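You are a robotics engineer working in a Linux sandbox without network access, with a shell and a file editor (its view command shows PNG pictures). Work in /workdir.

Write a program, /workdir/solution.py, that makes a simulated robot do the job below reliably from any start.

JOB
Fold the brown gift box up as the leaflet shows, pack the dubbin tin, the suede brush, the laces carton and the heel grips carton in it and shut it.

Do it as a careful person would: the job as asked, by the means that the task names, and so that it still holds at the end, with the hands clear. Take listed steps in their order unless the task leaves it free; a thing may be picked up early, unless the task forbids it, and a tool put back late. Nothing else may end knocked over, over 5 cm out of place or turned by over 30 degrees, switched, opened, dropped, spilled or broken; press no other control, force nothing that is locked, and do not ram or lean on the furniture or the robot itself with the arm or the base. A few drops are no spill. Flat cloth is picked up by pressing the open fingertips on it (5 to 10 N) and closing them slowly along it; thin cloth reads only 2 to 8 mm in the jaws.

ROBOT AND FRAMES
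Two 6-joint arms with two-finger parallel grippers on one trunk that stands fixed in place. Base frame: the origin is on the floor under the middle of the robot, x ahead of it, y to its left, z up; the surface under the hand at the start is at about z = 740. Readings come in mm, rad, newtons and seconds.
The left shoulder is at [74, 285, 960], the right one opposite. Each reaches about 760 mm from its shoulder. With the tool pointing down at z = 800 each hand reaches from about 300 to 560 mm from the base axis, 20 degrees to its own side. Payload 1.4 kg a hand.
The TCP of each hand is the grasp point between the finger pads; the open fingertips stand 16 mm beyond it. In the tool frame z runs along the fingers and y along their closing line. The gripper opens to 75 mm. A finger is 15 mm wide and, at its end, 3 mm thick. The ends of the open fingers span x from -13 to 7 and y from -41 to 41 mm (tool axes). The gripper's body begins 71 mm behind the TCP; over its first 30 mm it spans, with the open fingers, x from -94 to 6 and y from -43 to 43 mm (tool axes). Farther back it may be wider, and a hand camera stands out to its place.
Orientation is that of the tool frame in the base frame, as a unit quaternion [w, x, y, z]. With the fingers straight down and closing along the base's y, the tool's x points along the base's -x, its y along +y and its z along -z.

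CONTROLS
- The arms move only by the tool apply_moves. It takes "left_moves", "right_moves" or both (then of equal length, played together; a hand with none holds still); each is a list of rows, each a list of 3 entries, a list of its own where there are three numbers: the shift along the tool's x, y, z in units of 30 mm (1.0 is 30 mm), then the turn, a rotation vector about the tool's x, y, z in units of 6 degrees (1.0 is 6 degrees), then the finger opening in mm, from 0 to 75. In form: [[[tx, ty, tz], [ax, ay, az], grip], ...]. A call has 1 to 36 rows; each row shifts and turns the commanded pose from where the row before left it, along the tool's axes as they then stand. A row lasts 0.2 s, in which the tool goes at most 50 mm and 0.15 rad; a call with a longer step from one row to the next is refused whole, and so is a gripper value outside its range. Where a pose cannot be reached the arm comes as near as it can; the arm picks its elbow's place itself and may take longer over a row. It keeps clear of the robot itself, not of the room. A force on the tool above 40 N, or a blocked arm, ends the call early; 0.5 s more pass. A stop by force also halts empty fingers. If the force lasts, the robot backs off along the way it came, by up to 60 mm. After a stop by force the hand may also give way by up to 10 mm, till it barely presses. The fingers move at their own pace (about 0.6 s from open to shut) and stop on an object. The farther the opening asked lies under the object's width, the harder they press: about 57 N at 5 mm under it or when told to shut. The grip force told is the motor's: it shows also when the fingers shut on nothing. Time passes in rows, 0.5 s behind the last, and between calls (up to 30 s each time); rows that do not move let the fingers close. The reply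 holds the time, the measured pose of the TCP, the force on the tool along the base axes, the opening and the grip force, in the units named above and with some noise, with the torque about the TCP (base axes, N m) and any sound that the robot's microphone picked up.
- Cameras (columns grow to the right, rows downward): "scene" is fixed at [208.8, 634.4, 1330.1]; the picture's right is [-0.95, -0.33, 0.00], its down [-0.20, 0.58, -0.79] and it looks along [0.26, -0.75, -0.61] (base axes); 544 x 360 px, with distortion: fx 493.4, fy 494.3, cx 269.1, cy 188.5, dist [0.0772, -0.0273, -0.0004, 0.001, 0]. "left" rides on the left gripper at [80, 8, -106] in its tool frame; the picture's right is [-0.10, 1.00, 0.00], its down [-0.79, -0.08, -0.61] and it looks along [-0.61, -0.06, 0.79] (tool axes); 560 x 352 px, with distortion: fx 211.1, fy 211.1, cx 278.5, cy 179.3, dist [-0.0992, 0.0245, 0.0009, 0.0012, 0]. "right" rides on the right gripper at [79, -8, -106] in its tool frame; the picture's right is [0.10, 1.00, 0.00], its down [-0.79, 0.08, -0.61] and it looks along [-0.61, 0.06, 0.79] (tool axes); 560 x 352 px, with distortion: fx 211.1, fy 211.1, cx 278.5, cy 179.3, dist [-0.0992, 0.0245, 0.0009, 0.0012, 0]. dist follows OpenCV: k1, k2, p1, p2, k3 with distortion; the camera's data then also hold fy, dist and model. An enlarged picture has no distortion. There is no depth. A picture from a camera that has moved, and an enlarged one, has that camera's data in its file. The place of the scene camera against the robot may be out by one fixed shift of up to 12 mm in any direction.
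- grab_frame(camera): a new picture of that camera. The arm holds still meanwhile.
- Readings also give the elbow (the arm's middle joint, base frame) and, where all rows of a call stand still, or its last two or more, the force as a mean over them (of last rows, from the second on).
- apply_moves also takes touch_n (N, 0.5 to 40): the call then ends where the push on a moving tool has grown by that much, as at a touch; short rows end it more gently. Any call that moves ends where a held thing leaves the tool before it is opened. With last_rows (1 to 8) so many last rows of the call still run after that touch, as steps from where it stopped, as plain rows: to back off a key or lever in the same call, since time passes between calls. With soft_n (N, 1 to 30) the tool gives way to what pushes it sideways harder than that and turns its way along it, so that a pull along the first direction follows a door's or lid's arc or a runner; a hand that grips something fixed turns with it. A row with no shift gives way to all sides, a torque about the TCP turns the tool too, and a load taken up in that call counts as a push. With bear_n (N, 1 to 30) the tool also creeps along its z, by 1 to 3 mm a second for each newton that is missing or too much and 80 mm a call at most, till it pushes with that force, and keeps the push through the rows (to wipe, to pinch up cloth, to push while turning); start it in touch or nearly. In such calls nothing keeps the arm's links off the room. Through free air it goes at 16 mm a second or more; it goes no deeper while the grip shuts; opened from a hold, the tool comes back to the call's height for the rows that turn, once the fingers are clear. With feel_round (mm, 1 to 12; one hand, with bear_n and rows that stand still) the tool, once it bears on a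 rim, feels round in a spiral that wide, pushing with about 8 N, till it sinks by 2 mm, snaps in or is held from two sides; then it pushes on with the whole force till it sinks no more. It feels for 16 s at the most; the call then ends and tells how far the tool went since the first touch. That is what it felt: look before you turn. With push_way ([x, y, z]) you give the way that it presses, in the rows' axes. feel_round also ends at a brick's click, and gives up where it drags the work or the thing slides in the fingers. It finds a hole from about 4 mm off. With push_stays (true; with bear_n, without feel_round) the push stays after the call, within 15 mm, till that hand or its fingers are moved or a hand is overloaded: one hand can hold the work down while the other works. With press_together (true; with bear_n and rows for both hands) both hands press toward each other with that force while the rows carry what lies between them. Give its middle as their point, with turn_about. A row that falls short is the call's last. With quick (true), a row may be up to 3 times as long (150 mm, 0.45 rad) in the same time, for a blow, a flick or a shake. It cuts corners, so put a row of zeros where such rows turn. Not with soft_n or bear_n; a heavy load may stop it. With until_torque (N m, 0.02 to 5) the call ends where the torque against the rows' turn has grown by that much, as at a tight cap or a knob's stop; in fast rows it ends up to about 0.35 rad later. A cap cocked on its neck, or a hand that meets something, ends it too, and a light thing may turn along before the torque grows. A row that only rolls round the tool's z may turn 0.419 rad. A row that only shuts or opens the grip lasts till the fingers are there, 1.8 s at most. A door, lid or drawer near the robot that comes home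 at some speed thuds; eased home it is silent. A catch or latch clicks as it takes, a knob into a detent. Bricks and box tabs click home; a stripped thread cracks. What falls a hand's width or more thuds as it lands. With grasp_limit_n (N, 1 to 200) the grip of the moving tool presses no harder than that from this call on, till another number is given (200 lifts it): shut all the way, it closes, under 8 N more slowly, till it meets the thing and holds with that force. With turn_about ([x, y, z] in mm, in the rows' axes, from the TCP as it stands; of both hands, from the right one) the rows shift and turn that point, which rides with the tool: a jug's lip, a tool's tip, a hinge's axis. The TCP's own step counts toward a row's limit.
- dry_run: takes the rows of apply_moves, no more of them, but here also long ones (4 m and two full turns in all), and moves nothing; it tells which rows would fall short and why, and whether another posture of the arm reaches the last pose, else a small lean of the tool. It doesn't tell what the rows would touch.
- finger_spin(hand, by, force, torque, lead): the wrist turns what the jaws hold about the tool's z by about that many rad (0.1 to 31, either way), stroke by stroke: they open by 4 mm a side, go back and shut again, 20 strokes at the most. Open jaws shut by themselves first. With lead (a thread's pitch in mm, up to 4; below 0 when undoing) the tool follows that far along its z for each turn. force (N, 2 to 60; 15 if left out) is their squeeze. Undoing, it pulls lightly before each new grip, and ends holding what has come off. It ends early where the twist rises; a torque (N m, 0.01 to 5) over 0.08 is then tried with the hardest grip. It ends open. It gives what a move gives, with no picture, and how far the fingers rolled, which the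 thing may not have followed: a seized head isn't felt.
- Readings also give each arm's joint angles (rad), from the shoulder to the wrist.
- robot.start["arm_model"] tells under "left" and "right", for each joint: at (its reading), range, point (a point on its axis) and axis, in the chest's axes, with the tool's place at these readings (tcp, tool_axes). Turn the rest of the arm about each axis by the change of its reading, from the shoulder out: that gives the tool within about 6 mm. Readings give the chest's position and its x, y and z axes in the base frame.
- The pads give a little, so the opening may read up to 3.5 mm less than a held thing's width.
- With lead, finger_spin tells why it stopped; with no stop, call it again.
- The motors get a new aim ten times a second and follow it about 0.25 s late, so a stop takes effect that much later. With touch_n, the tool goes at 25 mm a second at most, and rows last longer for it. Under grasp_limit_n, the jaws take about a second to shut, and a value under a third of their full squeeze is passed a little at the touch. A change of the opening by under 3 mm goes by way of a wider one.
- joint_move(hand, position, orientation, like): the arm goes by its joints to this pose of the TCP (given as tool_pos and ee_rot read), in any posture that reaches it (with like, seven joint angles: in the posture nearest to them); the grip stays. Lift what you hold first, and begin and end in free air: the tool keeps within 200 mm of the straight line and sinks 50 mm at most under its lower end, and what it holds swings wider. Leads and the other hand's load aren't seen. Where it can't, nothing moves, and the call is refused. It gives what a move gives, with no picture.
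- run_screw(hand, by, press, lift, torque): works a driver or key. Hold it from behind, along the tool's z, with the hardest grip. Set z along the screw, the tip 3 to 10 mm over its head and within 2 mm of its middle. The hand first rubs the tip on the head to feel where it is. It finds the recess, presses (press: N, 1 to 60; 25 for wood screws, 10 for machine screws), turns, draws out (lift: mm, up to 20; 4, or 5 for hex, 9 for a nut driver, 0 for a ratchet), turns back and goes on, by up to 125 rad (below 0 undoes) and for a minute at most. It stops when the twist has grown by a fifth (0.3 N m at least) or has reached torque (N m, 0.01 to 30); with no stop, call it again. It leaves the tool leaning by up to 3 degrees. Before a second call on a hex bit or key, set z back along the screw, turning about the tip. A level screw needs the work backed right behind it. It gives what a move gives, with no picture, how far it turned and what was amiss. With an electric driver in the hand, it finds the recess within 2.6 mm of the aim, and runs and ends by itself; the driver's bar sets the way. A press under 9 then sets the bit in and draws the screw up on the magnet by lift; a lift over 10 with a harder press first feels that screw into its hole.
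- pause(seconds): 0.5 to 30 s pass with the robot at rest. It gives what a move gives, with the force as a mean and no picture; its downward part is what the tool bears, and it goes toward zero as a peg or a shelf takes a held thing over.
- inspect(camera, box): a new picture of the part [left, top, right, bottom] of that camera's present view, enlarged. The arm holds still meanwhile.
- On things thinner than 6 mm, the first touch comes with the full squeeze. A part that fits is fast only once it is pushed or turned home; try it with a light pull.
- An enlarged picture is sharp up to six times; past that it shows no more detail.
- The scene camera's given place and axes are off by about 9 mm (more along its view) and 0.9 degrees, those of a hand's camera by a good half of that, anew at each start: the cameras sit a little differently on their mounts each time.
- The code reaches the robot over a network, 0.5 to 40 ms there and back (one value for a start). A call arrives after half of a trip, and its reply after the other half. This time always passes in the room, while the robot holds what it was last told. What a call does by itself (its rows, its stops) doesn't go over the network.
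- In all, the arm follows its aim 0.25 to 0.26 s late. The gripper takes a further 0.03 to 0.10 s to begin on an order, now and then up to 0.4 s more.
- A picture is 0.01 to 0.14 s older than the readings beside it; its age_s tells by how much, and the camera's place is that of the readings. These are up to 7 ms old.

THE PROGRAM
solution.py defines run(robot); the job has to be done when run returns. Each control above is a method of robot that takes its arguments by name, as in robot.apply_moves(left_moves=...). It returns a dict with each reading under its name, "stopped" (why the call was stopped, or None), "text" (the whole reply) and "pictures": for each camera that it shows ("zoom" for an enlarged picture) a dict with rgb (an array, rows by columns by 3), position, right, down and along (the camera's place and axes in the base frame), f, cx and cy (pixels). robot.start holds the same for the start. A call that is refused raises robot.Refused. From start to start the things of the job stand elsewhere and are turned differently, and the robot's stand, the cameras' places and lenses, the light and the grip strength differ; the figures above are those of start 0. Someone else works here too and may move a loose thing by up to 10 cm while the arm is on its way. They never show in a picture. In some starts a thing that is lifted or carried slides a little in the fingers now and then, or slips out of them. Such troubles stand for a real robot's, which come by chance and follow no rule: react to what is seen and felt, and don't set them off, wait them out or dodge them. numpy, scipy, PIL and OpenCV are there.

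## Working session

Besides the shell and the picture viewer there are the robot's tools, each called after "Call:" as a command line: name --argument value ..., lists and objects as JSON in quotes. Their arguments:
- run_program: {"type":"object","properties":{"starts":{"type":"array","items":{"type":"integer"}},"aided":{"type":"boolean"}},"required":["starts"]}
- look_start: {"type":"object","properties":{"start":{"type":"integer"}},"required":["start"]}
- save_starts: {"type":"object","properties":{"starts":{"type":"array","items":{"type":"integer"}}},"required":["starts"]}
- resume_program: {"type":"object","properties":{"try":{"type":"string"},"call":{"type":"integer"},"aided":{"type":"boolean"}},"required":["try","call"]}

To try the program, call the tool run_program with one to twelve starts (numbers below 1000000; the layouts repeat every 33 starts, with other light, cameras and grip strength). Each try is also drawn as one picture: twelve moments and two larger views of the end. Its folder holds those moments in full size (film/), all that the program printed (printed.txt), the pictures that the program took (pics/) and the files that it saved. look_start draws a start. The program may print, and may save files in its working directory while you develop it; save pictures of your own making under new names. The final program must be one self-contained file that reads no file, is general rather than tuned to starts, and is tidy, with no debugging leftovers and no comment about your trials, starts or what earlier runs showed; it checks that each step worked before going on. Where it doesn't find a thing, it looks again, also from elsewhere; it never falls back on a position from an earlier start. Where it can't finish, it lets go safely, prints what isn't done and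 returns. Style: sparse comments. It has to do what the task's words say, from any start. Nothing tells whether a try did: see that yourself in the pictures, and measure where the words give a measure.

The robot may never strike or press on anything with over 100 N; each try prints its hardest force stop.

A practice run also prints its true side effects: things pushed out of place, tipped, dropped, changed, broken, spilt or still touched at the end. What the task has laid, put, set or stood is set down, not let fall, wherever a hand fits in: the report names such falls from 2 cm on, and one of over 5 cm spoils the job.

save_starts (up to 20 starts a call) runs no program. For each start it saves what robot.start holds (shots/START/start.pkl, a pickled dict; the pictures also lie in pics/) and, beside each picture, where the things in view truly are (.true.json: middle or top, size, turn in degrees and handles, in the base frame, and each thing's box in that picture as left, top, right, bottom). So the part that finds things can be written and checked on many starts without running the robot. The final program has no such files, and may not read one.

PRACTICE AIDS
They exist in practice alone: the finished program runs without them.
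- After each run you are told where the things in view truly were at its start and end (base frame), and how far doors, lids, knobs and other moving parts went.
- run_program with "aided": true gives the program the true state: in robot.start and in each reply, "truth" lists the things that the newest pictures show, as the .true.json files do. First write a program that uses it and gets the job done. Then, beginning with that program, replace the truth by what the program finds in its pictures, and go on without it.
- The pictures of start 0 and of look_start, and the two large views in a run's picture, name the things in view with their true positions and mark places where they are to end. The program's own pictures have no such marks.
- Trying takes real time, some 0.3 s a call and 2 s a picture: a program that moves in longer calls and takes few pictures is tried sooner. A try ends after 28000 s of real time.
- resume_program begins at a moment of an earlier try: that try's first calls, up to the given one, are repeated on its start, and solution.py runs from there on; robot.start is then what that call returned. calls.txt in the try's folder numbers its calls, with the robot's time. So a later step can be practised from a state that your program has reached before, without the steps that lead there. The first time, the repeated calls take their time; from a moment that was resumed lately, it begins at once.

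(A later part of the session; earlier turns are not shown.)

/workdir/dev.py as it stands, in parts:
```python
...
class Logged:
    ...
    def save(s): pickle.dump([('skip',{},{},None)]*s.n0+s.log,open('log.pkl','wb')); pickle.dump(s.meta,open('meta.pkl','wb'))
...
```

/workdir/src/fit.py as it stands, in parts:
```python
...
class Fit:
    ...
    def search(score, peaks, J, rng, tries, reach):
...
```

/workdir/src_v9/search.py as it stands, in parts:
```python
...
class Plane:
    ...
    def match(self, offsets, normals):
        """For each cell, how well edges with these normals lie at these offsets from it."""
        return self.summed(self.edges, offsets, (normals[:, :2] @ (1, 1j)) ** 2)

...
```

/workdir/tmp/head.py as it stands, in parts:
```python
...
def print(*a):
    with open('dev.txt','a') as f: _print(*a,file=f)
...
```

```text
truly, parts that move: brown gift box right front ear turns from 90 (shut) to 0 (open) degrees: -0 at the start, -14.5 to 142.3 on the way, 89.5 at the end; brown gift box right side turns from 90 (shut) to 0 (open) degrees: 0 at the start, 0 to 141.2 on the way, 89.6 at the end; brown gift box front wall turns from 90 (shut) to 0 (open) degrees: -0 at the start, -5.1 to 93.9 on the way, 89.3 at the end; brown gift box wall top turns from 90 (shut) to 0 (open) degrees: -0 at the start, -0.3 to 98.6 on the way, 89.8 at the end; brown gift box inner wall turns from 90 (shut) to 0 (open) degrees: -0 at the start, -0 to 109.8 on the way, 89.2 at the end; brown gift box left front ear turns from 90 (shut) to 0 (open) degrees: -0 at the start, -11.7 to 138.6 on the way, 89.5 at the end; brown gift box left side turns from 90 (shut) to 0 (open) degrees: 0 at the start, 0 to 139.9 on the way, 89.6 at the end; brown gift box right back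 ear turns from 90 (shut) to 0 (open) degrees: 0 at the start, -14.4 to 142.9 on the way, 89.4 at the end
The box is folded, packed and shut.

start 210: the program ran to its end; ended at 1041 s after 539 calls; force stops 0; side effects: none; picture: runs/085_start210/film.png
truly, at the start (base frame, mm): brown gift box middle [410.0, -38.0, 741.0], turned -59.0 degrees; dubbin tin middle [385.0, 172.0, 751.0], turned 171.0 degrees; brown gift box inside top [412.0, -37.0, 743.0], turned -59.0 degrees; suede brush middle [467.0, 266.0, 753.0], turned -148.0 degrees; laces carton middle [476.0, -274.0, 749.0], turned -39.0 degrees; heel grips carton middle [566.0, -200.0, 749.0], turned 104.0 degrees; brown gift box inner wall middle [291.0, -109.0, 741.0], turned to 0.0 degrees (shut 90.0, open 0.0); brown gift box wall top middle [312.0, -97.0, 741.0], turned to -0.0 degrees (shut 90.0, open 0.0); brown gift box front wall middle [334.0, -84.0, 741.0], turned to -0.0 degrees (shut 90.0, open 0.0); brown gift box right front ear middle [395.0, -190.0, 741.0], turned to -0.0 degrees (shut 90.0, open 0.0); brown gift box left side middle [347.0, 68.0, 741.0], turned to 0.0 degrees (shut 90.0, open 0.0); brown gift box left front ear middle [269.0, 21.0, 741.0], turned to -0.0 degrees (shut 90.0, open 0.0); brown gift box right side middle [474.0, -144.0, 741.0], turned to 0.0 degrees (shut 90.0, open 0.0); brown gift box left back ear middle [423.0, 113.0, 741.0], turned to 0.0 degrees (shut 90.0, open 0.0); brown gift box back wall middle [487.0, 8.0, 741.0], turned to -0.0 degrees (shut 90.0, open 0.0); brown gift box right back ear middle [549.0, -98.0, 741.0], turned to 0.0 degrees (shut 90.0, open 0.0)
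truly, at the end (base frame, mm): brown gift box middle [413.0, 43.0, 741.0], turned 174.0 degrees; dubbin tin middle [374.0, 258.0, 751.0], turned 172.0 degrees; brown gift box inside top [412.0, 41.0, 743.0], turned 174.0 degrees; suede brush middle [467.0, 266.0, 753.0], turned -148.0 degrees; laces carton middle [437.0, -304.0, 749.0], turned 1.0 degrees; heel grips carton middle [573.0, -290.0, 749.0], turned 91.0 degrees; thumb nut middle [423.0, 362.0, 756.0], turned -90.0 degrees; brown gift box lid flap middle [385.0, -208.0, 741.0], turned to 0.0 degrees (shut 90.0, open 0.0); brown gift box right lid wing middle [281.0, -119.0, 742.0], turned to 0.2 degrees (shut 90.0, open 0.0); toe stop middle [485.0, 362.0, 769.0], turned -90.0 degrees; parts board middle [463.0, 417.0, 759.0], turned -90.0 degrees; brown gift box lid middle [394.0, -129.0, 742.0], turned to -0.1 degrees (shut 90.0, open 0.0); brown gift box right front ear middle [334.0, 111.0, 772.0], turned to 101.1 degrees (shut 90.0, open 0.0); brown gift box wall top middle [422.0, 129.0, 781.0], turned to 82.9 degrees (shut 90.0, open 0.0); brown gift box inner wall middle [420.0, 108.0, 794.0], turned to 4.3 degrees (shut 90.0, open 0.0); brown gift box front wall middle [421.0, 121.0, 760.0], turned to 60.5 degrees (shut 90.0, open 0.0)
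truly, parts that move: brown gift box inner wall turns from 90 (shut) to 0 (open) degrees: 0 at the start, 0 to 15.1 on the way, 4.3 at the end; brown gift box wall top turns from 90 (shut) to 0 (open) degrees: -0 at the start, -0.4 to 140.9 on the way, 82.9 at the end; brown gift box front wall turns from 90 (shut) to 0 (open) degrees: -0 at the start, -1.9 to 105.3 on the way, 60.5 at the end; brown gift box right front ear turns from 90 (shut) to 0 (open) degrees: -0 at the start, -7.7 to 170.9 on the way, 101.1 at the end; brown gift box left side turns from 90 (shut) to 0 (open) degrees: 0 at the start, 0 to 140.2 on the way, 67.7 at the end; brown gift box left front ear turns from 90 (shut) to 0 (open) degrees: -0 at the start, -12.2 to 170.9 on the way, 101.1 at the end; brown gift box right side turns from 90 (shut) to 0 (open) degrees: 0 at the start, 0 to 138 on the way, 66.8 at the end; brown gift box left back ear turns from 90 (shut) to 0 (open) degrees: 0 at the start, -12.2 to 139 on the way, 82.1 at the end
Could not roll the front wall over: the box does not look as it should.
Could not roll the front wall over: the box does not look as it should.
Could not roll the front wall over: the box does not look as it should.
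Could not roll the front wall over: the box does not look as it should.
Could not roll the front wall over: the box does not look as it should.
Could not roll the front wall over: the box does not look as it should.
Could not roll the front wall over: the box does not look as it should.
Could not roll the front wall over: the box does not look as it should.
Not done: roll the front wall over; fold the left wing up; fold the right wing up; fold the flap up; fold the back wall up; pack the laces carton; pack the heel grips carton; pack the suede brush; pack the dubbin tin; shut the lid
```

```bash
cd /workdir; for s in 203 207 210; do echo "== $s"; awk '{printf "%s:%s%s ", $1, substr($4,1,1), ($4=="pause"?"(" int($2-p+0.5) ")":""); p=$2}' runs/085_start$s/calls.txt | grep -oE "[0-9]+:p\([0-9]+\)" | tail -14 | tr '\n' ' '; echo; done; ls runs/085_start203/pics | grep png | tail -70 | tr '\n' ' '; grep -n "^BENT\|^UNCREASED\|^CREASED\|^FRONT\b" -A3 src/*.py | cut -c1-220
```

```text
== 203
57:p(5) 69:p(5) 82:p(29) 98:p(5) 110:p(5) 122:p(5) 135:p(29) 248:p(11) 264:p(10) 279:p(11) 294:p(11) 311:p(7) 326:p(6) 342:p(21) 
== 207
86:p(5) 99:p(5) 111:p(5) 123:p(5) 136:p(29) 204:p(11) 219:p(11) 234:p(11) 247:p(11) 264:p(7) 278:p(7) 291:p(7) 306:p(6) 320:p(21) 
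== 210
99:p(29) 127:p(5) 140:p(5) 152:p(5) 166:p(5) 178:p(5) 191:p(29) 284:p(11) 299:p(11) 315:p(11) 328:p(11) 369:p(7) 384:p(6) 396:p(21) 
257_left.png 260_right.png 268_right.png 271_left.png 275_left.png 286_left.png 288_left.png 292_left.png 303_left.png 305_right.png 309_right.png 319_right.png 321_right.png 325_right.png 335_right.png 338_left.png 340_left.png 353_left.png 355_left.png 359_left.png 368_left.png 388_left.png 395_left.png 396_right.png 397_zoom.png 400_left.png 401_right.png 402_zoom.png 405_left.png 406_right.png 407_zoom.png 411_left.png 418_left.png 420_left.png 425_left.png 426_right.png 427_zoom.png 430_left.png 431_right.png 432_zoom.png 435_left.png 439_left.png 444_left.png 445_right.png 446_zoom.png 449_left.png 450_right.png 451_zoom.png 453_left.png 457_left.png 463_left.png 464_right.png 465_zoom.png 468_left.png 469_right.png 470_zoom.png 472_left.png 477_left.png 478_right.png 479_zoom.png 481_left.png 486_left.png 487_right.png 488_zoom.png 491_left.png 496_left.png 497_right.png 498_zoom.png 500_left.png 504_left.png src/moves.py:5:FRONT = ["front", "rim", "inner"]
src/moves.py-6-
src/moves.py-7-
src/moves.py-8-def front_at(*states):
--
src/moves.py:13:UNCREASED = front_at((0, 10, 0), (25, 15, 0), (48, 28, 3), (45, 25, 38), (52, 28, 70))
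src/moves.py:14:BENT = front_at((51, 57, 28), (52, 55, 60)) + [{**front_at((60, 66, 7))[0], ("front ear", 1): (96, 4), ("front ear", -1): (96, 4)}]
src/moves.py:15:CREASED = BENT + [
src/moves.py-16-    {"front": (90, 1.5), "rim": (84, 5), "inner": (96, 5), **{(name, s): (89.5, 0) for name in ("side", "front ear") for s in (1, -1)}}]
src/moves.py-17-
src/moves.py-18-
```

```bash
cd /workdir; for d in runs/084_* runs/083_*; do echo "${d##*t}: $(grep -E " (swept|upright|pressed) at" $d/dev.txt | grep -E "fw=" | grep -v "bw=[1-9][0-9]" | head -9 | awk '{o=substr($2,1,1) ":"; for(k=1;k<=3;k++){key=(k==1?"fw=":k==2?"wt=":"iw="); v="0"; for(i=1;i<=NF;i++) if(index($i,key)==1) v=substr($i,4); o=o v (k<3?"/":"")} printf "%s ", o}')"; done; awk '/CKPT fold-left-back-ear/{f=1} /CKPT roll/{f=0} f' runs/084_start167/dev.txt | grep -vE "outcomes|cpu|most|search" | sed -E 's/ (R|L)be=[0-9]*//g; s/box\[[^]]*\]y[0-9]*t0//' | cut -c1-170 | sed -n '9,40p'
```

```text
164: s:93/42/17 u:95/44/10 p:95/60/12 p:95/62/12 p:95/64/11 u:92/45/7 p:90/98/56 
165: s:92/23/34 u:96/24/26 p:98/45/29 p:98/46/29 p:98/48/28 u:92/32/23 p:92/44/54 p:92/44/62 p:88/78/79 
167: s:41/12/0 u:98/27/5 p:104/123/4 u:95/68/0 p:96/72/1 p:96/75/1 p:95/76/1 u:92/75/1 p:91/92/6 
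170: s:91/49/12 u:94/47/4 p:97/64/6 p:97/65/5 p:97/66/5 u:94/58/5 p:94/67/11 p:93/69/11 p:93/71/11 
171: s:91/44/14 u:96/48/10 p:100/56/10 p:101/57/10 p:101/59/10 u:96/49/8 p:97/60/11 p:97/62/11 p:97/64/11 
173: s:92/48/14 u:95/54/8 p:95/65/9 p:95/66/9 p:95/68/9 u:92/54/6 p:90/98/56 u:91/53/60 p:88/70/87 
178: s:91/38/27 u:95/39/18 p:98/53/19 p:98/54/18 p:98/55/18 u:94/41/17 p:94/59/24 p:94/61/24 p:93/62/24 
179: s:91/46/15 u:94/50/10 p:96/63/11 p:96/64/11 p:96/65/11 u:92/47/6 p:92/81/16 p:92/84/16 p:92/85/16 
184: s:92/40/17 u:95/41/9 p:102/57/9 p:103/58/9 p:103/59/8 u:98/48/9 p:101/57/11 p:101/59/11 p:101/60/11 
190: s:91/43/16 u:96/46/9 p:101/56/9 p:101/58/8 p:101/59/8 u:96/50/8 p:98/59/11 p:98/61/12 p:97/63/12 
191: s:92/35/23 u:95/38/17 p:96/54/19 p:96/57/19 p:96/58/18 u:93/39/12 p:91/67/29 p:90/97/52 
194: s:91/49/15 u:93/53/8 p:94/69/9 p:93/70/9 p:93/72/9 u:91/56/7 p:91/98/56 u:91/53/62 p:88/72/85 
131: s:93/48/15 u:94/51/10 p:92/72/15 p:92/83/15 p:92/84/15 u:92/51/5 p:90/98/56 
132: s:91/43/14 u:95/48/10 p:93/68/15 p:92/70/15 p:92/72/15 u:91/55/5 p:90/98/57 
133: s:92/44/17 u:94/49/13 p:92/68/19 p:90/98/52 
134: s:92/34/23 u:95/38/19 p:96/55/23 p:95/56/23 p:95/58/23 u:92/52/14 p:90/98/57 
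138: 
143: s:92/45/15 u:94/47/10 p:94/65/15 p:93/68/15 p:93/69/15 u:92/54/5 p:90/98/57 
147: s:92/51/12 u:102/48/5 p:105/57/8 p:104/58/8 p:104/59/8 u:97/64/0 p:96/74/2 p:95/76/2 p:95/77/2 
151: s:92/36/19 u:101/39/13 p:105/51/16 p:105/52/16 p:105/53/16 u:97/50/7 p:97/65/9 p:96/67/9 p:96/68/9 
158: s:92/41/15 u:95/46/9 p:96/62/12 p:96/64/12 p:95/66/12 u:92/49/2 p:91/87/23 p:90/98/56 
160: s:92/48/14 u:93/50/10 p:92/75/14 p:92/84/13 p:92/84/13 u:92/55/4 p:90/98/57 u:91/52/60 p:88/71/88 
   measure rim 4 -> 3 14.3 5.8
284 look left ok q=0.49 n=160 d[-7, -13]-1  wt=1 Lfe=76 Rfe=85 Ls=83 Rs=82
   rest 4 foot 21 slant -2.3 span -3.6 outward 1.0 7.8
   bite 57.0 7.7
293 tipped at [-102.7   -3.6   -3.9] err [-12.2  -3.6  -6.9] F [-6.1 -2.9 23.1] w 47.4 6.3  iw=15 wt=25 Lfe=76 Rfe=85 Ls=83 Rs=82
297 look left ok q=0.48 n=164 d[-8, -13]-2  iw=-1 wt=10 Lfe=76 Rfe=85 Ls=83 Rs=82
   measure rim 8 -> 6 9.4 2.5
way front left 8.3 {'flip': 1, 'lean': 0} [45.  0.  3.] [-0.6  0.  -0.8]
299 look left ok q=0.47 n=215 d[-8, -13]-2  iw=-1 wt=10 Lfe=76 Rfe=85 Ls=83 Rs=82
303 look left ok q=0.43 n=161 d[-8, -13]-1 !wt~5  iw=-1 wt=10 Lfe=76 Rs=82 Rfe=85 Ls=83
309 swept at [-19.6   2.7  57.4] err [21.   2.7 -7.8] F [ -7.4 -11.9   0.8] w 31.8 0.0  fw=41 wt=12 Lfe=76 Rfe=85 Rs=82 Ls=77
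312 look left ok q=0.44 n=200 d[-7, -12]-1 !fw~31 !wt~24 !iw~39 !Ls~82  wt=12 Rs=82 fw=41 Ls=77 Lfe=76
315 upright at [-49.4  -0.1  51.3] err [-6.9 -0.1 -7.2] F [-7.9 -7.3  6.1] w 39.6 0.1  wt=27 fw=98 iw=5 Lfe=128 Rfe=145 Rs=77
318 pressed at [-38.2  -0.1  16.2] err [  4.1  -0.1 -25.3] F [ 0.9  0.2 16.4] w 29.6 4.7  wt=123 fw=104 iw=4 Lfe=170 Rfe=170 Rs=66 Ls=66
   STOP 319 stopped in row 5 (left hand): the force on the tool passed its limit at 40 
   STOP 320 stopped in row 5 (left hand): the held thing left the tool; the commanded p
322 tuck at [-44.7  -4.1  -3. ] err [-2.2 -4.1 -9.5] F [-8.9 -7.6 21.6] w 38.5 60.2  iw=10 fw=68 wt=136 Lfe=156 Rfe=156 Rs=66 Ls=67
326 squeezed at [-61.   -0.9   0.9] err [  3.   -0.9 -10.6] F [ 6.6 13.5 -2.1] w 37.7 57.5  iw=10 fw=69 wt=136 Lfe=157 Rfe=157 Rs=66 Ls=67
329 look left ok q=0.42 n=181 d[-8, -12]-1 !wt~46 !iw~54 !Ls~82 !Lfe~75 !Rs~83 !Rfe~86  iw=1 wt=80 fw=50 Rfe=96 Lfe=95 Rs=66 Ls=67
way front left 7.1 {'flip': 1, 'lean': 10} [45.  0.  3.] [-0.6  0.  -0.8]
332 look left ok q=0.40 n=204 d[-8, -11]-1 !fw~46 !wt~47 !iw~57 !Ls~82 !Lfe~75 !Rs~83  iw=1 wt=80 fw=50 Rs=66 Ls=67 Lfe=95
337 look left BAD q=0.31 n=147 d[-8, -11]-1 !fw~46 !wt~47 !iw~57 !Ls~82 !Lfe~75 !Rs~83  wt=80 iw=1 fw=50 Rs=66 Ls=67 Lfe=95
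TROUBLE 337 Lost('the box does not look as it should') ['fold_front_wall2198', 'fold_front2159', 'look1767']
338 trouble at [-130.3   -1.8   76. ] err [ 1.2 -1.8 -0.5] F [0.6 0.4 3.6] w 28.9 0.1  wt=80 iw=1 fw=50 Rs=66 Ls=67 Lfe=95
way front left 5.0 {'flip': 1, 'lean': 0} [45.  0.  3.] [-0.6  0.  -0.8]
347 look left ok q=0.42 n=254 d[-10, -11]-1 !fw~46 !wt~46 !iw~59 !Ls~82 !Lfe~75 !Rs~83 !Rfe~86  iw=1 wt=80 fw=50 Lfe=95 Rfe=96 Rs=66 Ls=67
351 look left ok q=0.34 n=186 d[-9, -12]-2 !fw~46 !wt~45 !iw~59 !Ls~82 !Lfe~75 !Rs~83 !Rfe~86  wt=80 iw=1 fw=50 Rs=66 Ls=67 Lfe=95 Rfe=96
357 upright at [-34.1  -5.8  53.6] err [ 8.4 -5.8 -4.9] F [-8.3 -3.8  4.3] w 40.0 0.5  wt=68 fw=95 Rfe=128 Lfe=127 Rs=74 Ls=75
360 pressed at [-39.5  -8.3  43.6] err [ 2.7 -8.3  2.1] F [-2.5  2.5 28.3] w 31.1 3.5  wt=72 iw=1 fw=96 Rfe=133 Lfe=133 Rs=79 Ls=79
362 pressed at [-38.3  -6.3  44.6] err [ 0.2 -6.3  3.1] F [-4.4 -7.  26.3] w 32.9 2.8  wt=75 iw=1 fw=96 Rfe=135 Lfe=134 Rs=80 Ls=80
364 pressed at [-38.3  -6.4  44.3] err [-4.5 -6.4  2.8] F [-5.9 -5.5 27.3] w 38.5 2.7  wt=76 iw=1 fw=95 Rfe=136 Lfe=136 Rs=81 Ls=81
372 upright at [-35.5  -4.9  51.8] err [ 7.  -4.9 -6.7] F [-8.2 -4.8  4. ] w 40.3 1.4  wt=75 fw=92 iw=1 Rfe=110 Lfe=109 Rs=84 Ls=84
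```

```bash
cd /workdir; for s in 203 207 210; do echo "== $s"; done >/dev/null; sed -n '305,352p' runs/085_start203/calls.txt | awk '{printf "%s:%s:%s ", $1, $2, substr($4,1,5)}'; echo; cat > tmp/m2.py <<'EOF'
import sys,glob,re
from PIL import Image
rows=[]
for s,tuck in((203,342),(207,320),(210,396)):
    calls=[l.split() for l in open(f'runs/085_start{s}/calls.txt') if l[0].isdigit()]
    pic=[int(c[0]) for c in calls if c[3] in('grab_frame','inspect')]
    files=[f for f in sorted(glob.glob(f'runs/085_start{s}/pics/*.png'),key=lambda f:int(re.search(r'(\d+)_\w+.png',f).group(1))) if '000_' not in f]
    k=max(i for i,c in enumerate(pic) if c<tuck)
    print(s,len(pic),len(files),[(pic[i],files[i][-13:]) for i in range(k-1,k+2)])
    rows.append([files[i] for i in range(k-1,k+2)])
im=Image.new('RGB',(560*3,352*3))
for r,row in enumerate(rows):
    for c,f in enumerate(row): im.paste(Image.open(f).resize((560,352)),(560*c,352*r))
im.save('tmp/m.png')
EOF
./py tmp/m2.py
```

```text
305:607.9:apply 306:608.6:apply 307:610.2:apply 308:616.5:apply 309:618.7:apply 310:621.0:apply 311:627.5:pause 312:629.3:apply 313:632.0:apply 314:632.0:grab_ 315:634.1:apply 316:634.2:grab_ 317:637.4:apply 318:640.2:apply 319:641.3:apply 320:641.3:grab_ 321:642.6:apply 322:643.3:apply 323:644.0:apply 324:644.8:apply 325:651.9:apply 326:657.5:pause 327:660.8:apply 328:660.8:grab_ 329:663.3:apply 330:664.0:apply 331:664.8:apply 332:665.5:apply 333:670.6:apply 334:673.3:apply 335:675.6:apply 336:677.8:apply 337:678.9:apply 338:681.5:apply 339:683.7:apply 340:684.5:apply 341:685.5:apply 342:706.0:pause 343:709.6:apply 344:711.1:apply 345:715.3:apply 346:718.0:apply 347:718.0:grab_ 348:721.8:apply 349:722.9:apply 350:723.7:joint 351:724.8:apply 352:726.3:apply 
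203 107 107 [(320, '/359_left.png'), (328, '/368_left.png'), (347, '/388_left.png')]
207 84 84 [(300, '/339_left.png'), (308, '/347_left.png'), (325, '/366_left.png')]
210 118 118 [(378, '/421_left.png'), (386, '/429_left.png'), (401, '/445_left.png')]
```

View /workdir/tmp/m.png

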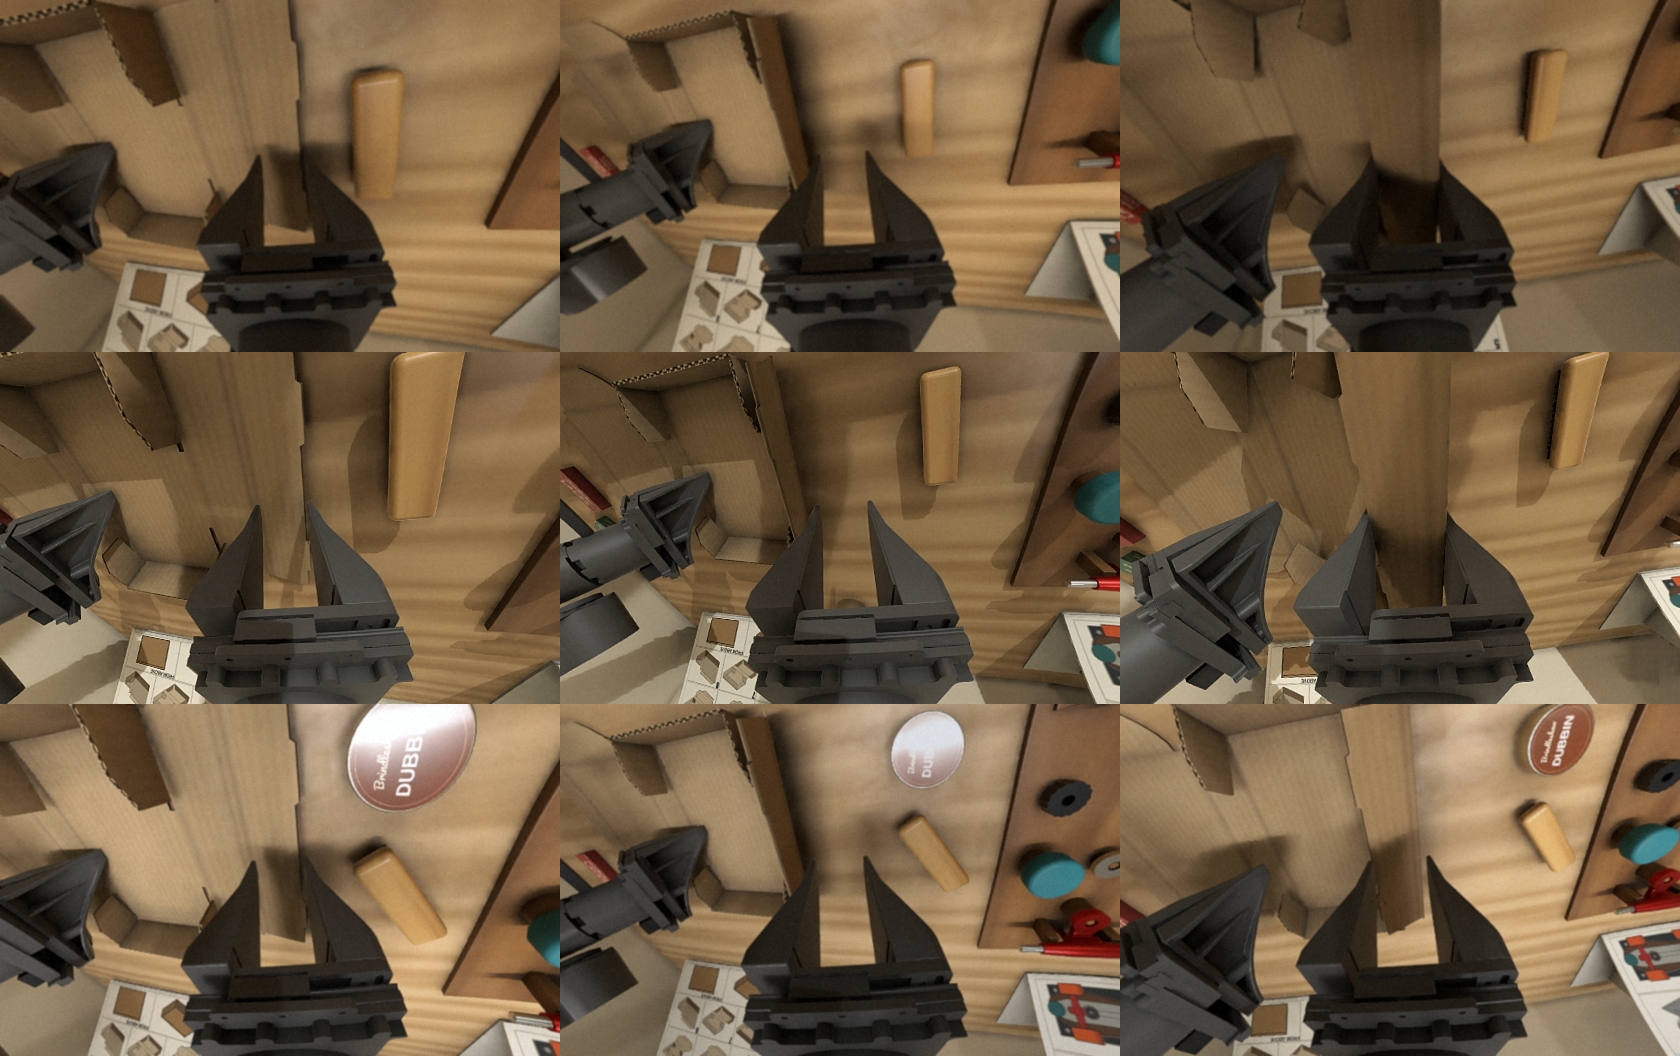

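```bash
cd /workdir; cat > tmp/t9.py <<'EOF'
import glob,re
for d in sorted(glob.glob('runs/08[34]_*')):
    out=[]
    for l in open(d+'/dev.txt'):
        m=re.match(r'\d+ (upright|pressed|swept) at \[([^]]*)\] err \[([^]]*)\] F \[([^]]*)\]',l)
        if not m or re.search(r'bw=[1-9]\d',l): continue
        p,e,F=([float(x) for x in g.split()] for g in m.groups()[1:])
        a={k:int(v) for k,v in re.findall(r'(\w+)=(-?\d+)',l)}
        if m.group(1)=='swept': continue
        if m.group(1)=='upright' and len(out)>=7: break
        out.append(f"{m.group(1)[0]}({p[0]:.0f},{p[2]:.0f} {F[0]:.0f})"+f"{a.get('fw',0)}/{a.get('wt',0)}/{max(a.get('Lfe',0),a.get('Rfe',0))}")
    print(d[-3:],' '.join(out[:8]))
EOF
./py tmp/t9.py; sed -n 1,30p src/moves.py; sed -n '/^class Across/,/^class /p' src/moves.py | head -40
```

```text
131 u(-35,57 -9)94/51/125 p(-40,38 -2)92/72/119 p(-40,35 -5)92/83/116 p(-38,35 -6)92/84/115 u(-36,62 -10)92/51/104 p(-45,3 1)90/98/91
132 u(-38,55 -8)95/48/138 p(-39,38 -2)93/68/118 p(-39,39 -5)92/70/118 p(-39,39 -5)92/72/119 u(-36,59 -9)91/55/95 p(-44,3 2)90/98/91
133 u(-36,58 -8)94/49/129 p(-41,41 -3)92/68/118 p(-43,6 2)90/98/90
134 u(-35,60 -6)95/38/134 p(-39,43 -1)96/55/127 p(-38,44 -4)95/56/128 p(-38,43 -5)95/58/128 u(-37,57 -8)92/52/105 p(-45,5 2)90/98/91
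138 
143 u(-35,59 -8)94/47/119 p(-40,40 -2)94/65/121 p(-39,40 -3)93/68/122 p(-39,40 -3)93/69/122 u(-36,60 -9)92/54/100 p(-45,3 3)90/98/91
147 u(-38,54 -7)102/48/148 p(-35,41 -2)105/57/149 p(-34,42 -5)104/58/150 p(-34,42 -5)104/59/151 u(-35,55 -8)97/64/126 p(-40,41 -2)96/74/134 p(-40,42 -4)95/76/135 p(-40,42 -6)95/77/136
151 u(-35,56 -7)101/39/147 p(-35,43 -3)105/51/149 p(-34,44 -5)105/52/150 p(-33,44 -5)105/53/152 u(-34,65 -8)97/50/122 p(-42,40 -2)97/65/132 p(-39,42 -6)96/67/133 p(-39,41 -7)96/68/134
158 u(-35,60 -8)95/46/131 p(-40,43 -2)96/62/128 p(-38,44 -5)96/64/129 p(-38,44 -5)95/66/130 u(-37,64 -10)92/49/104 p(-42,32 -2)91/87/102 p(-45,6 0)90/98/91
160 u(-36,59 -8)93/50/118 p(-42,40 -2)92/75/118 p(-41,38 -2)92/84/119 p(-39,38 -5)92/84/118 u(-37,60 -9)92/55/103 p(-45,6 3)90/98/91 u(-38,61 -11)91/52/96 p(-47,10 2)88/71/89
164 u(-49,50 -9)95/44/130 p(-48,40 -4)95/60/125 p(-48,41 -7)95/62/123 p(-47,40 -8)95/64/124 u(-36,63 -10)92/45/103 p(-45,3 2)90/98/90
165 u(-47,53 -9)96/24/138 p(-43,39 -2)98/45/134 p(-42,40 -3)98/46/133 p(-42,40 -5)98/48/134 u(-36,61 -11)92/32/99 p(-39,37 -1)92/44/102 p(-40,34 -2)92/44/100 p(-44,3 1)88/78/89
167 u(-49,51 -8)98/27/145 p(-38,16 1)104/123/170 u(-34,54 -8)95/68/128 p(-40,44 -2)96/72/133 p(-38,45 -4)96/75/135 p(-38,44 -6)95/76/136 u(-36,52 -8)92/75/110 p(-43,37 -1)91/92/108
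170 u(-50,49 -9)94/47/125 p(-48,38 -2)97/64/131 p(-47,39 -6)97/65/130 p(-47,39 -7)97/66/131 u(-36,54 -7)94/58/116 p(-40,39 -2)94/67/120 p(-39,39 -5)93/69/120 p(-39,39 -6)93/71/121
171 u(-46,52 -8)96/48/140 p(-44,44 -3)100/56/138 p(-43,45 -5)101/57/139 p(-42,44 -6)101/59/141 u(-36,59 -7)96/49/117 p(-40,45 -2)97/60/131 p(-39,46 -4)97/62/133 p(-39,45 -5)97/64/134
173 u(-47,50 -7)95/54/130 p(-48,44 -4)95/65/126 p(-46,43 -6)95/66/127 p(-46,44 -7)95/68/128 u(-38,58 -8)92/54/105 p(-46,6 4)90/98/91 u(-40,61 -10)91/53/95 p(-46,9 3)88/70/89
178 u(-48,52 -8)95/39/130 p(-46,43 -4)98/53/134 p(-44,44 -6)98/54/134 p(-44,44 -8)98/55/135 u(-45,56 -10)94/41/107 p(-39,43 -2)94/59/122 p(-38,44 -5)94/61/123 p(-38,43 -7)93/62/123
179 u(-47,52 -7)94/50/123 p(-46,42 -3)96/63/130 p(-46,43 -6)96/64/130 p(-46,43 -9)96/65/131 u(-38,63 -11)92/47/105 p(-43,36 -1)92/81/111 p(-42,36 -5)92/84/111 p(-42,36 -6)92/85/110
184 u(-51,54 -10)95/41/136 p(-46,44 -3)102/57/144 p(-45,46 -6)103/58/147 p(-44,46 -7)103/59/148 u(-35,58 -8)98/48/124 p(-39,46 -2)101/57/139 p(-37,47 -5)101/59/142 p(-37,47 -5)101/60/143
190 u(-49,51 -8)96/46/139 p(-46,42 -3)101/56/138 p(-45,43 -4)101/58/139 p(-44,43 -6)101/59/141 u(-36,57 -8)96/50/120 p(-39,44 -3)98/59/132 p(-38,44 -5)98/61/134 p(-37,44 -6)97/63/135
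191 u(-46,54 -8)95/38/135 p(-46,45 -4)96/54/128 p(-45,46 -6)96/57/126 p(-44,46 -6)96/58/126 u(-36,66 -10)93/39/108 p(-41,40 -2)91/67/108 p(-42,8 2)90/97/90
194 u(-50,49 -8)93/53/126 p(-51,40 -5)94/69/121 p(-50,42 -8)93/70/122 p(-50,41 -7)93/72/122 u(-38,57 -10)91/56/95 p(-46,4 2)91/98/91 u(-40,58 -11)91/53/93 p(-47,7 3)88/72/89


# ---------------------------------------------------------------- the moves of the folds, in the box frame

FRONT = ["front", "rim", "inner"]


def front_at(*states):
    return [{name: (deg, 6) for name, deg in zip(FRONT, angles)} for angles in states]


# How the front may stand before its top has been creased over, and afterwards.
UNCREASED = front_at((0, 10, 0), (25, 15, 0), (48, 28, 3), (45, 25, 38), (52, 28, 70))
BENT = front_at((51, 57, 28), (52, 55, 60)) + [{**front_at((60, 66, 7))[0], ("front ear", 1): (96, 4), ("front ear", -1): (96, 4)}]
CREASED = BENT + [
    {"front": (90, 1.5), "rim": (84, 5), "inner": (96, 5), **{(name, s): (89.5, 0) for name in ("side", "front ear") for s in (1, -1)}}]


def lid_at(*states):
    return [{name: (deg, 4) for name, deg in zip(("back", "lid", "flap"), angles)} for angles in states]


SHUT = {"back": (88, 0), "lid": (94, 0), "flap": (85, 0)}
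SPRUNG = lid_at(*((back, lid, flap) for back, lid in ((85, 74), (80, 63), (70, 52), (52, 46), (49, 30)) for flap in (40, 60)))


def crease_frame(name, angles=None):
    """x along the crease, y the way its panel lies when flat, z the way it rises."""
    parent, point, axis, _ = PANELS[name]
    a = vec(*axis, 0)
class Across:
    """A hand set to a crease, closing across it. Places and forces are (y, z) in the crease's frame."""

    def __init__(self, name, flip, lean, along):
        self.frame, self.flip, self.lean, self.along = crease_frame(name) @ pose(p=along * EX), flip, lean, along
        self.touching = {"front": FRONT, "rim": FRONT}.get(name, [name, *(n for n in FOLDS if PANELS[n][0] == name)])
        self.name, self.key, self.cost = name, (name, flip, lean), 0.1 * abs(lean) + 0.02 * abs(along)

    def step(self, place, tilt, grip, finger, force=(0, 0)):
        """finger is how far outward of the jaws' middle the fingertips' line meets the place."""
        at = vec(1 + np.clip(self.lean, -5, 5), self.flip * finger, TIP)
        R = rot(EX, tilt) @ rot(EZ, 90 - 90 * self.flip) @ DOWN @ rot(EY, -self.lean)
        return Step(tool_at(R, (0, *place), at), grip, (0, *force), at).moved(self.frame)


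class Lever(Across):
```

```bash
cd /workdir; cat > tmp/t9.py <<'EOF'
import glob,re
for d in sorted(glob.glob('runs/07[0-9]_*')+glob.glob('runs/08[012]_*')):
    out=[]
    try: L=open(d+'/dev.txt').read().splitlines()
    except: continue
    for l in L:
        m=re.match(r'\d+ (upright|pressed) at \[([^]]*)\] err \[([^]]*)\] F \[([^]]*)\]',l)
        if not m or re.search(r'bw=[1-9]\d',l): continue
        p,e,F=([float(x) for x in g.split()] for g in m.groups()[1:])
        a={k:int(v) for k,v in re.findall(r'(\w+)=(-?\d+)',l)}
        out.append((m.group(1)[0],p[0],p[2],a.get('fw',0),a.get('wt',0),max(a.get('Lfe',0),a.get('Rfe',0))))
    if out: print(d[5:8],d.split('start')[1],'rounds',sum(o[0]=='u' for o in out),'maxear',max(o[5] for o in out),'maxwt',max(o[4] for o in out),' '.join(f"{o[0]}({o[1]:.0f},{o[2]:.0f}){o[3]}/{o[4]}/{o[5]}" for o in out[:2]))
EOF
./py tmp/t9.py | tail -32; for s in 207:306 210:384; do awk -v a=${s#*:} '$1>a && $1<a+16 {printf "%s:%.1f:%s ", $1, $2-p, substr($4,1,2)} {p=$2}' runs/085_start${s%:*}/calls.txt; echo; done; for s in 201 202 204 205 206 208 209; do awk '$4=="pause" {d=int($2-p); if(d>=11&&d<=21) printf "%s:%d ", $1, d} {p=$2}' runs/085_start$s/calls.txt; echo " <$s"; done; diff <(sed -n '/def again/,/def off/p' src_v7/moves.py) <(sed -n '/def again/,/def off/p' src/moves.py)
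```

```text
080 75 rounds 0 maxear 102 maxwt 61 p(-49,42)92/58/102 p(-46,42)91/61/99
081 84 rounds 0 maxear 111 maxwt 98 p(-49,42)92/72/110 p(-48,42)92/76/110
081 86 rounds 0 maxear 103 maxwt 71 p(-47,41)91/63/103 p(-47,42)91/67/103
081 89 rounds 0 maxear 110 maxwt 98 p(-46,40)92/67/108 p(-46,40)92/72/109
081 90 rounds 0 maxear 113 maxwt 97 p(-53,41)92/73/112 p(-52,42)92/77/112
081 93 rounds 0 maxear 120 maxwt 98 p(-49,44)94/67/119 p(-48,45)94/69/120
081 94 rounds 0 maxear 117 maxwt 88 p(-49,46)93/72/116 p(-49,45)92/74/117
081 95 rounds 0 maxear 109 maxwt 80 p(-44,42)92/64/109 p(-43,40)92/77/109
081 96 rounds 0 maxear 109 maxwt 98 p(-48,42)92/62/108 p(-47,42)92/66/109
081 97 rounds 0 maxear 128 maxwt 97 p(-50,45)96/44/128 p(-49,47)96/48/124
082 100 rounds 0 maxear 116 maxwt 44 p(-56,7)0/1/85 p(-66,4)47/4/85
082 101 rounds 0 maxear 110 maxwt 98 p(-47,41)92/70/110 p(-45,38)92/86/110
082 113 rounds 0 maxear 114 maxwt 98 p(-71,4)39/28/84 p(-51,40)92/73/113
082 117 rounds 0 maxear 116 maxwt 98 p(-59,6)44/37/84 p(-46,41)93/70/115
082 118 rounds 0 maxear 131 maxwt 98 p(-36,54)92/22/98 p(-55,9)45/33/84
082 121 rounds 0 maxear 118 maxwt 98 p(-60,6)43/29/84 p(-47,43)93/68/117
082 125 rounds 0 maxear 130 maxwt 116 p(-50,44)96/44/130 p(-48,46)96/48/126
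082 127 rounds 0 maxear 112 maxwt 98 p(-51,44)92/72/111 p(-50,43)92/75/112
082 98 rounds 0 maxear 120 maxwt 98 p(-58,4)47/39/86 p(-50,41)93/70/119
082 99 rounds 0 maxear 110 maxwt 154 p(-60,6)0/7/84 p(-45,39)92/59/102
307:3.3:ap 308:0.0:gr 309:2.5:ap 310:0.7:ap 311:0.7:ap 312:0.7:ap 313:5.2:ap 314:2.6:ap 315:2.4:ap 316:2.1:ap 317:2.1:ap 318:1.9:ap 319:1.7:ap 320:20.5:pa 321:3.5:ap 
385:3.6:ap 386:0.0:gr 387:2.6:ap 388:0.8:ap 389:0.7:ap 390:0.9:ap 391:5.2:ap 392:2.6:ap 393:2.3:ap 394:2.2:ap 395:2.7:ap 396:20.5:pa 397:3.5:ap 398:1.6:ap 399:4.1:ap 
323:12 335:12 345:20 530:15 652:20  <201
328:12 338:20 514:15 638:20  <202
335:12 343:12 354:20 515:15 656:20  <204
313:20 334:12 345:12 355:20 566:15 684:20  <205
280:12 290:12 297:20 447:15 571:20  <206
314:12 322:20 529:15 551:15 740:20  <208
315:12 325:20 498:15 622:20  <209
1c1
<     def again(self):
---
>     def again(self, creased=True):
3,6c3,6
<         rising = [self.lead(place, force, -47, 40) for place, force in (
<             ((66, 54), (0, 0)), ((38, 54), (0, 0)), ((22, 54), (-1.5, 0)), ((7, 55), (-3, 0)), ((-8, 57), (-5, -0.5)),
<             ((-18, 59), (-8, -2)), ((-25, 59), (-10, -4)))]
<         return [*rising, self.lead((-25.5, 51), (-7, -11), -34, 33), self.lead((-25, 44), (-2, -18))]
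---
>         forces = ((-3, 0), (-5, -0.5), (-8, -2), (-10, -4), (-7, -11)) if creased else ((-2.5, 0), (-4, -0.5), (-5, -3), (-5.5, -6.5), (-4, -12))
>         rising = [self.lead(place, force, -47, 40) for place, force in zip(
>             ((66, 54), (38, 54), (22, 54), (7, 55), (-8, 57), (-18, 58), (-25, 57)), ((0, 0), (0, 0), (-1.5, 0), *forces))]
>         return [*rising, self.lead((-25.5, 51), forces[-1], -34, 33), self.lead((-25, 44), (-2, -18))]
```

```bash
cd /workdir; for v in 5 6; do echo "== v$v"; sed -n '/def again/,/def tuck/p' src_v$v/moves.py; done; sed -n '/def press_rim/,/def fold_front(/p' src_v6/job.py | head -30; for s in 113 117 101; do grep -E " (swept|pressed|again|upright) at|look left" runs/082_start$s/dev.txt | grep -A3 -m1 swept | sed -E 's/ (R|L)be=[0-9]*//g; s/box\[[^]]*\]y[0-9]*t0//' | cut -c1-150; done
```

```text
== v5
    def again(self):
        """The leading fingertip takes the inner wall near the rim, so that the rim bends and presses the ears down."""
        return [self.lead(*at) for at in (((52, 85),), ((52, 56),), ((30, 56),), ((14, 58), (-1.5, 0)), ((-2, 59), (-3.5, -1)),
                                          ((-15, 55), (-5, -5)), ((-23, 49), (-3, -12)), ((-25, 44), (-2, -18)))]

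    def press(self, grip):
        return self.lead((2 - 0.94 * grip, 40), (-1.5, -23), grip=grip)

    def tuck(self):
== v6
    def again(self):
        """The leading fingertip takes the inner wall near the rim, so that the rim bends and presses the ears down."""
        return [self.lead(*at) for at in (((52, 56),), ((30, 56),), ((14, 58), (-1.5, 0)), ((-2, 59), (-3.5, -1)),
                                          ((-15, 55), (-5, -5)), ((-23, 49), (-3, -12)), ((-25, 44), (-2, -18)))]

    def off(self):
        return [self.lead(*at) for at in (((-24, 46), (-1, -6)), ((-18, 58),), ((0, 65),), ((30, 64),), ((52, 64),))]

    def press(self, grip):
        return self.lead((2 - 0.94 * grip, 40), (-1.5, -23), grip=grip)

    def tuck(self):
    def press_rim(self, hand, way):
        """Bends the rim over the ears; tells whether they have given way. Where they jam, they do less so the next time."""
        arm = self.rig.arm[hand]
        self.do(hand, way.again()[0], speed=12)
        self.rig.settle(hand, 1.5)
        self.do(hand, *way.again()[1:], speed=5)
        for grip in (29, 33, 38):
            self.do(hand, *[way.press(grip)] * 8, speed=3)
            self.mark(hand, "pressed")  #dev
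            if arm.true()[2, 3] < arm.goal.T[2, 3] - 17:
                return True
        return False

    def roll_front(self, hand, way):
        """Draws the inner wall down against the ears and eases the squeeze while its tabs sink into the slots."""
        arm, self.rig.clicks, self.world.outcomes = self.rig.arm[hand], 0, CREASED
        for _ in range(4):
            if self.press_rim(hand, way):
                break
            self.rig.wait(12)
            self.do(hand, *way.off(), speed=8)
        else:
            self.world.outcomes = UNCREASED + CREASED[:2]
            return self.do(hand, way.above(25))
        self.do(hand, *way.tuck(), way.tuck()[-1], speed=4)
        self.mark(hand, "tuck")  #dev
        self.rig.wait(20)
        self.do(hand, way.step((-12, 8), 0, 27, 0, (-3, 0)), *[way.astride(10, 0)] * 8, grasp_limit_n=25)
        self.do(hand, *[way.astride(10, 0)] * 5, grasp_limit_n=200)
        self.mark(hand, "squeezed")  #dev
393 swept at [-26.6  -1.   66.7] err [13.9 -1.   1.5] F [-5.5 -7.6  4.3] w 32.0 0.5  iw=12 wt=48 fw=91 Lfe=99 Rfe=98 Rs=82
403 pressed at [-70.6  19.3   4.3] err [-28.3  19.3 -37.2] F [-3.1  1.3 16.2] w 29.1 0.7  fw=39 wt=28 iw=2 Lfe=83 Rfe=84 Rs=81
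412 look left ok q=0.44 n=217 d[4, -2]-1  iw=2 wt=24 fw=49 Lfe=83 Rfe=84 Rs=80 Ls=83
415 look left ok q=0.37 n=222 d[4, -2]-1  iw=2 wt=24 fw=49 Rs=80 Ls=83 Rfe=84 Lfe=83
378 swept at [-29.    5.3  67.7] err [11.6  5.3  2.5] F [-5.8 -8.4  5.2] w 32.2 0.1  iw=12 wt=46 fw=92 Lfe=103 Rfe=104 Rs=82 Ls=80
387 pressed at [-58.6  13.    6.4] err [-16.4  13.  -35.1] F [-2.   2.5 19.7] w 28.5 0.1  fw=44 wt=37 iw=6 Lfe=83 Rfe=84 Rs=80 Ls=79
397 look left ok q=0.39 n=209 d[-1, 5]+0 !wt~31 !iw~6  iw=1 wt=26 fw=54 Lfe=83 Rfe=84 Rs=80 Ls=79
400 look left ok q=0.39 n=193 d[-1, 8]+1 !wt~36 !iw~10  iw=1 wt=25 fw=47 Rs=80 Ls=79 Rfe=84 Lfe=83
266 swept at [-24.2   0.4  67.3] err [16.4  0.4  2.2] F [ -6.6 -10.2   4. ] w 32.4 0.1  iw=14 wt=44 fw=92 Lfe=101 Rfe=106 Rs=82 Ls=78
272 pressed at [-46.6  -2.9  40.8] err [-4.4 -2.9 -0.7] F [-3.4  0.7 28.2] w 29.7 2.4  wt=70 iw=13 fw=92 Lfe=109 Rfe=110 Rs=84 Ls=84
274 pressed at [-45.1  -0.6  38.1] err [-6.6 -0.6 -3.4] F [-4.2 -0.5 24.7] w 32.9 2.4  wt=86 fw=92 iw=10 Lfe=109 Rfe=110 Rs=90 Ls=90
276 pressed at [-45.   -0.6  37.5] err [-11.2  -0.6  -4. ] F [-6.3 -4.6 25.6] w 38.3 1.5  wt=88 fw=92 iw=10 Lfe=109 Rfe=110 Rs=92 Ls=91
```

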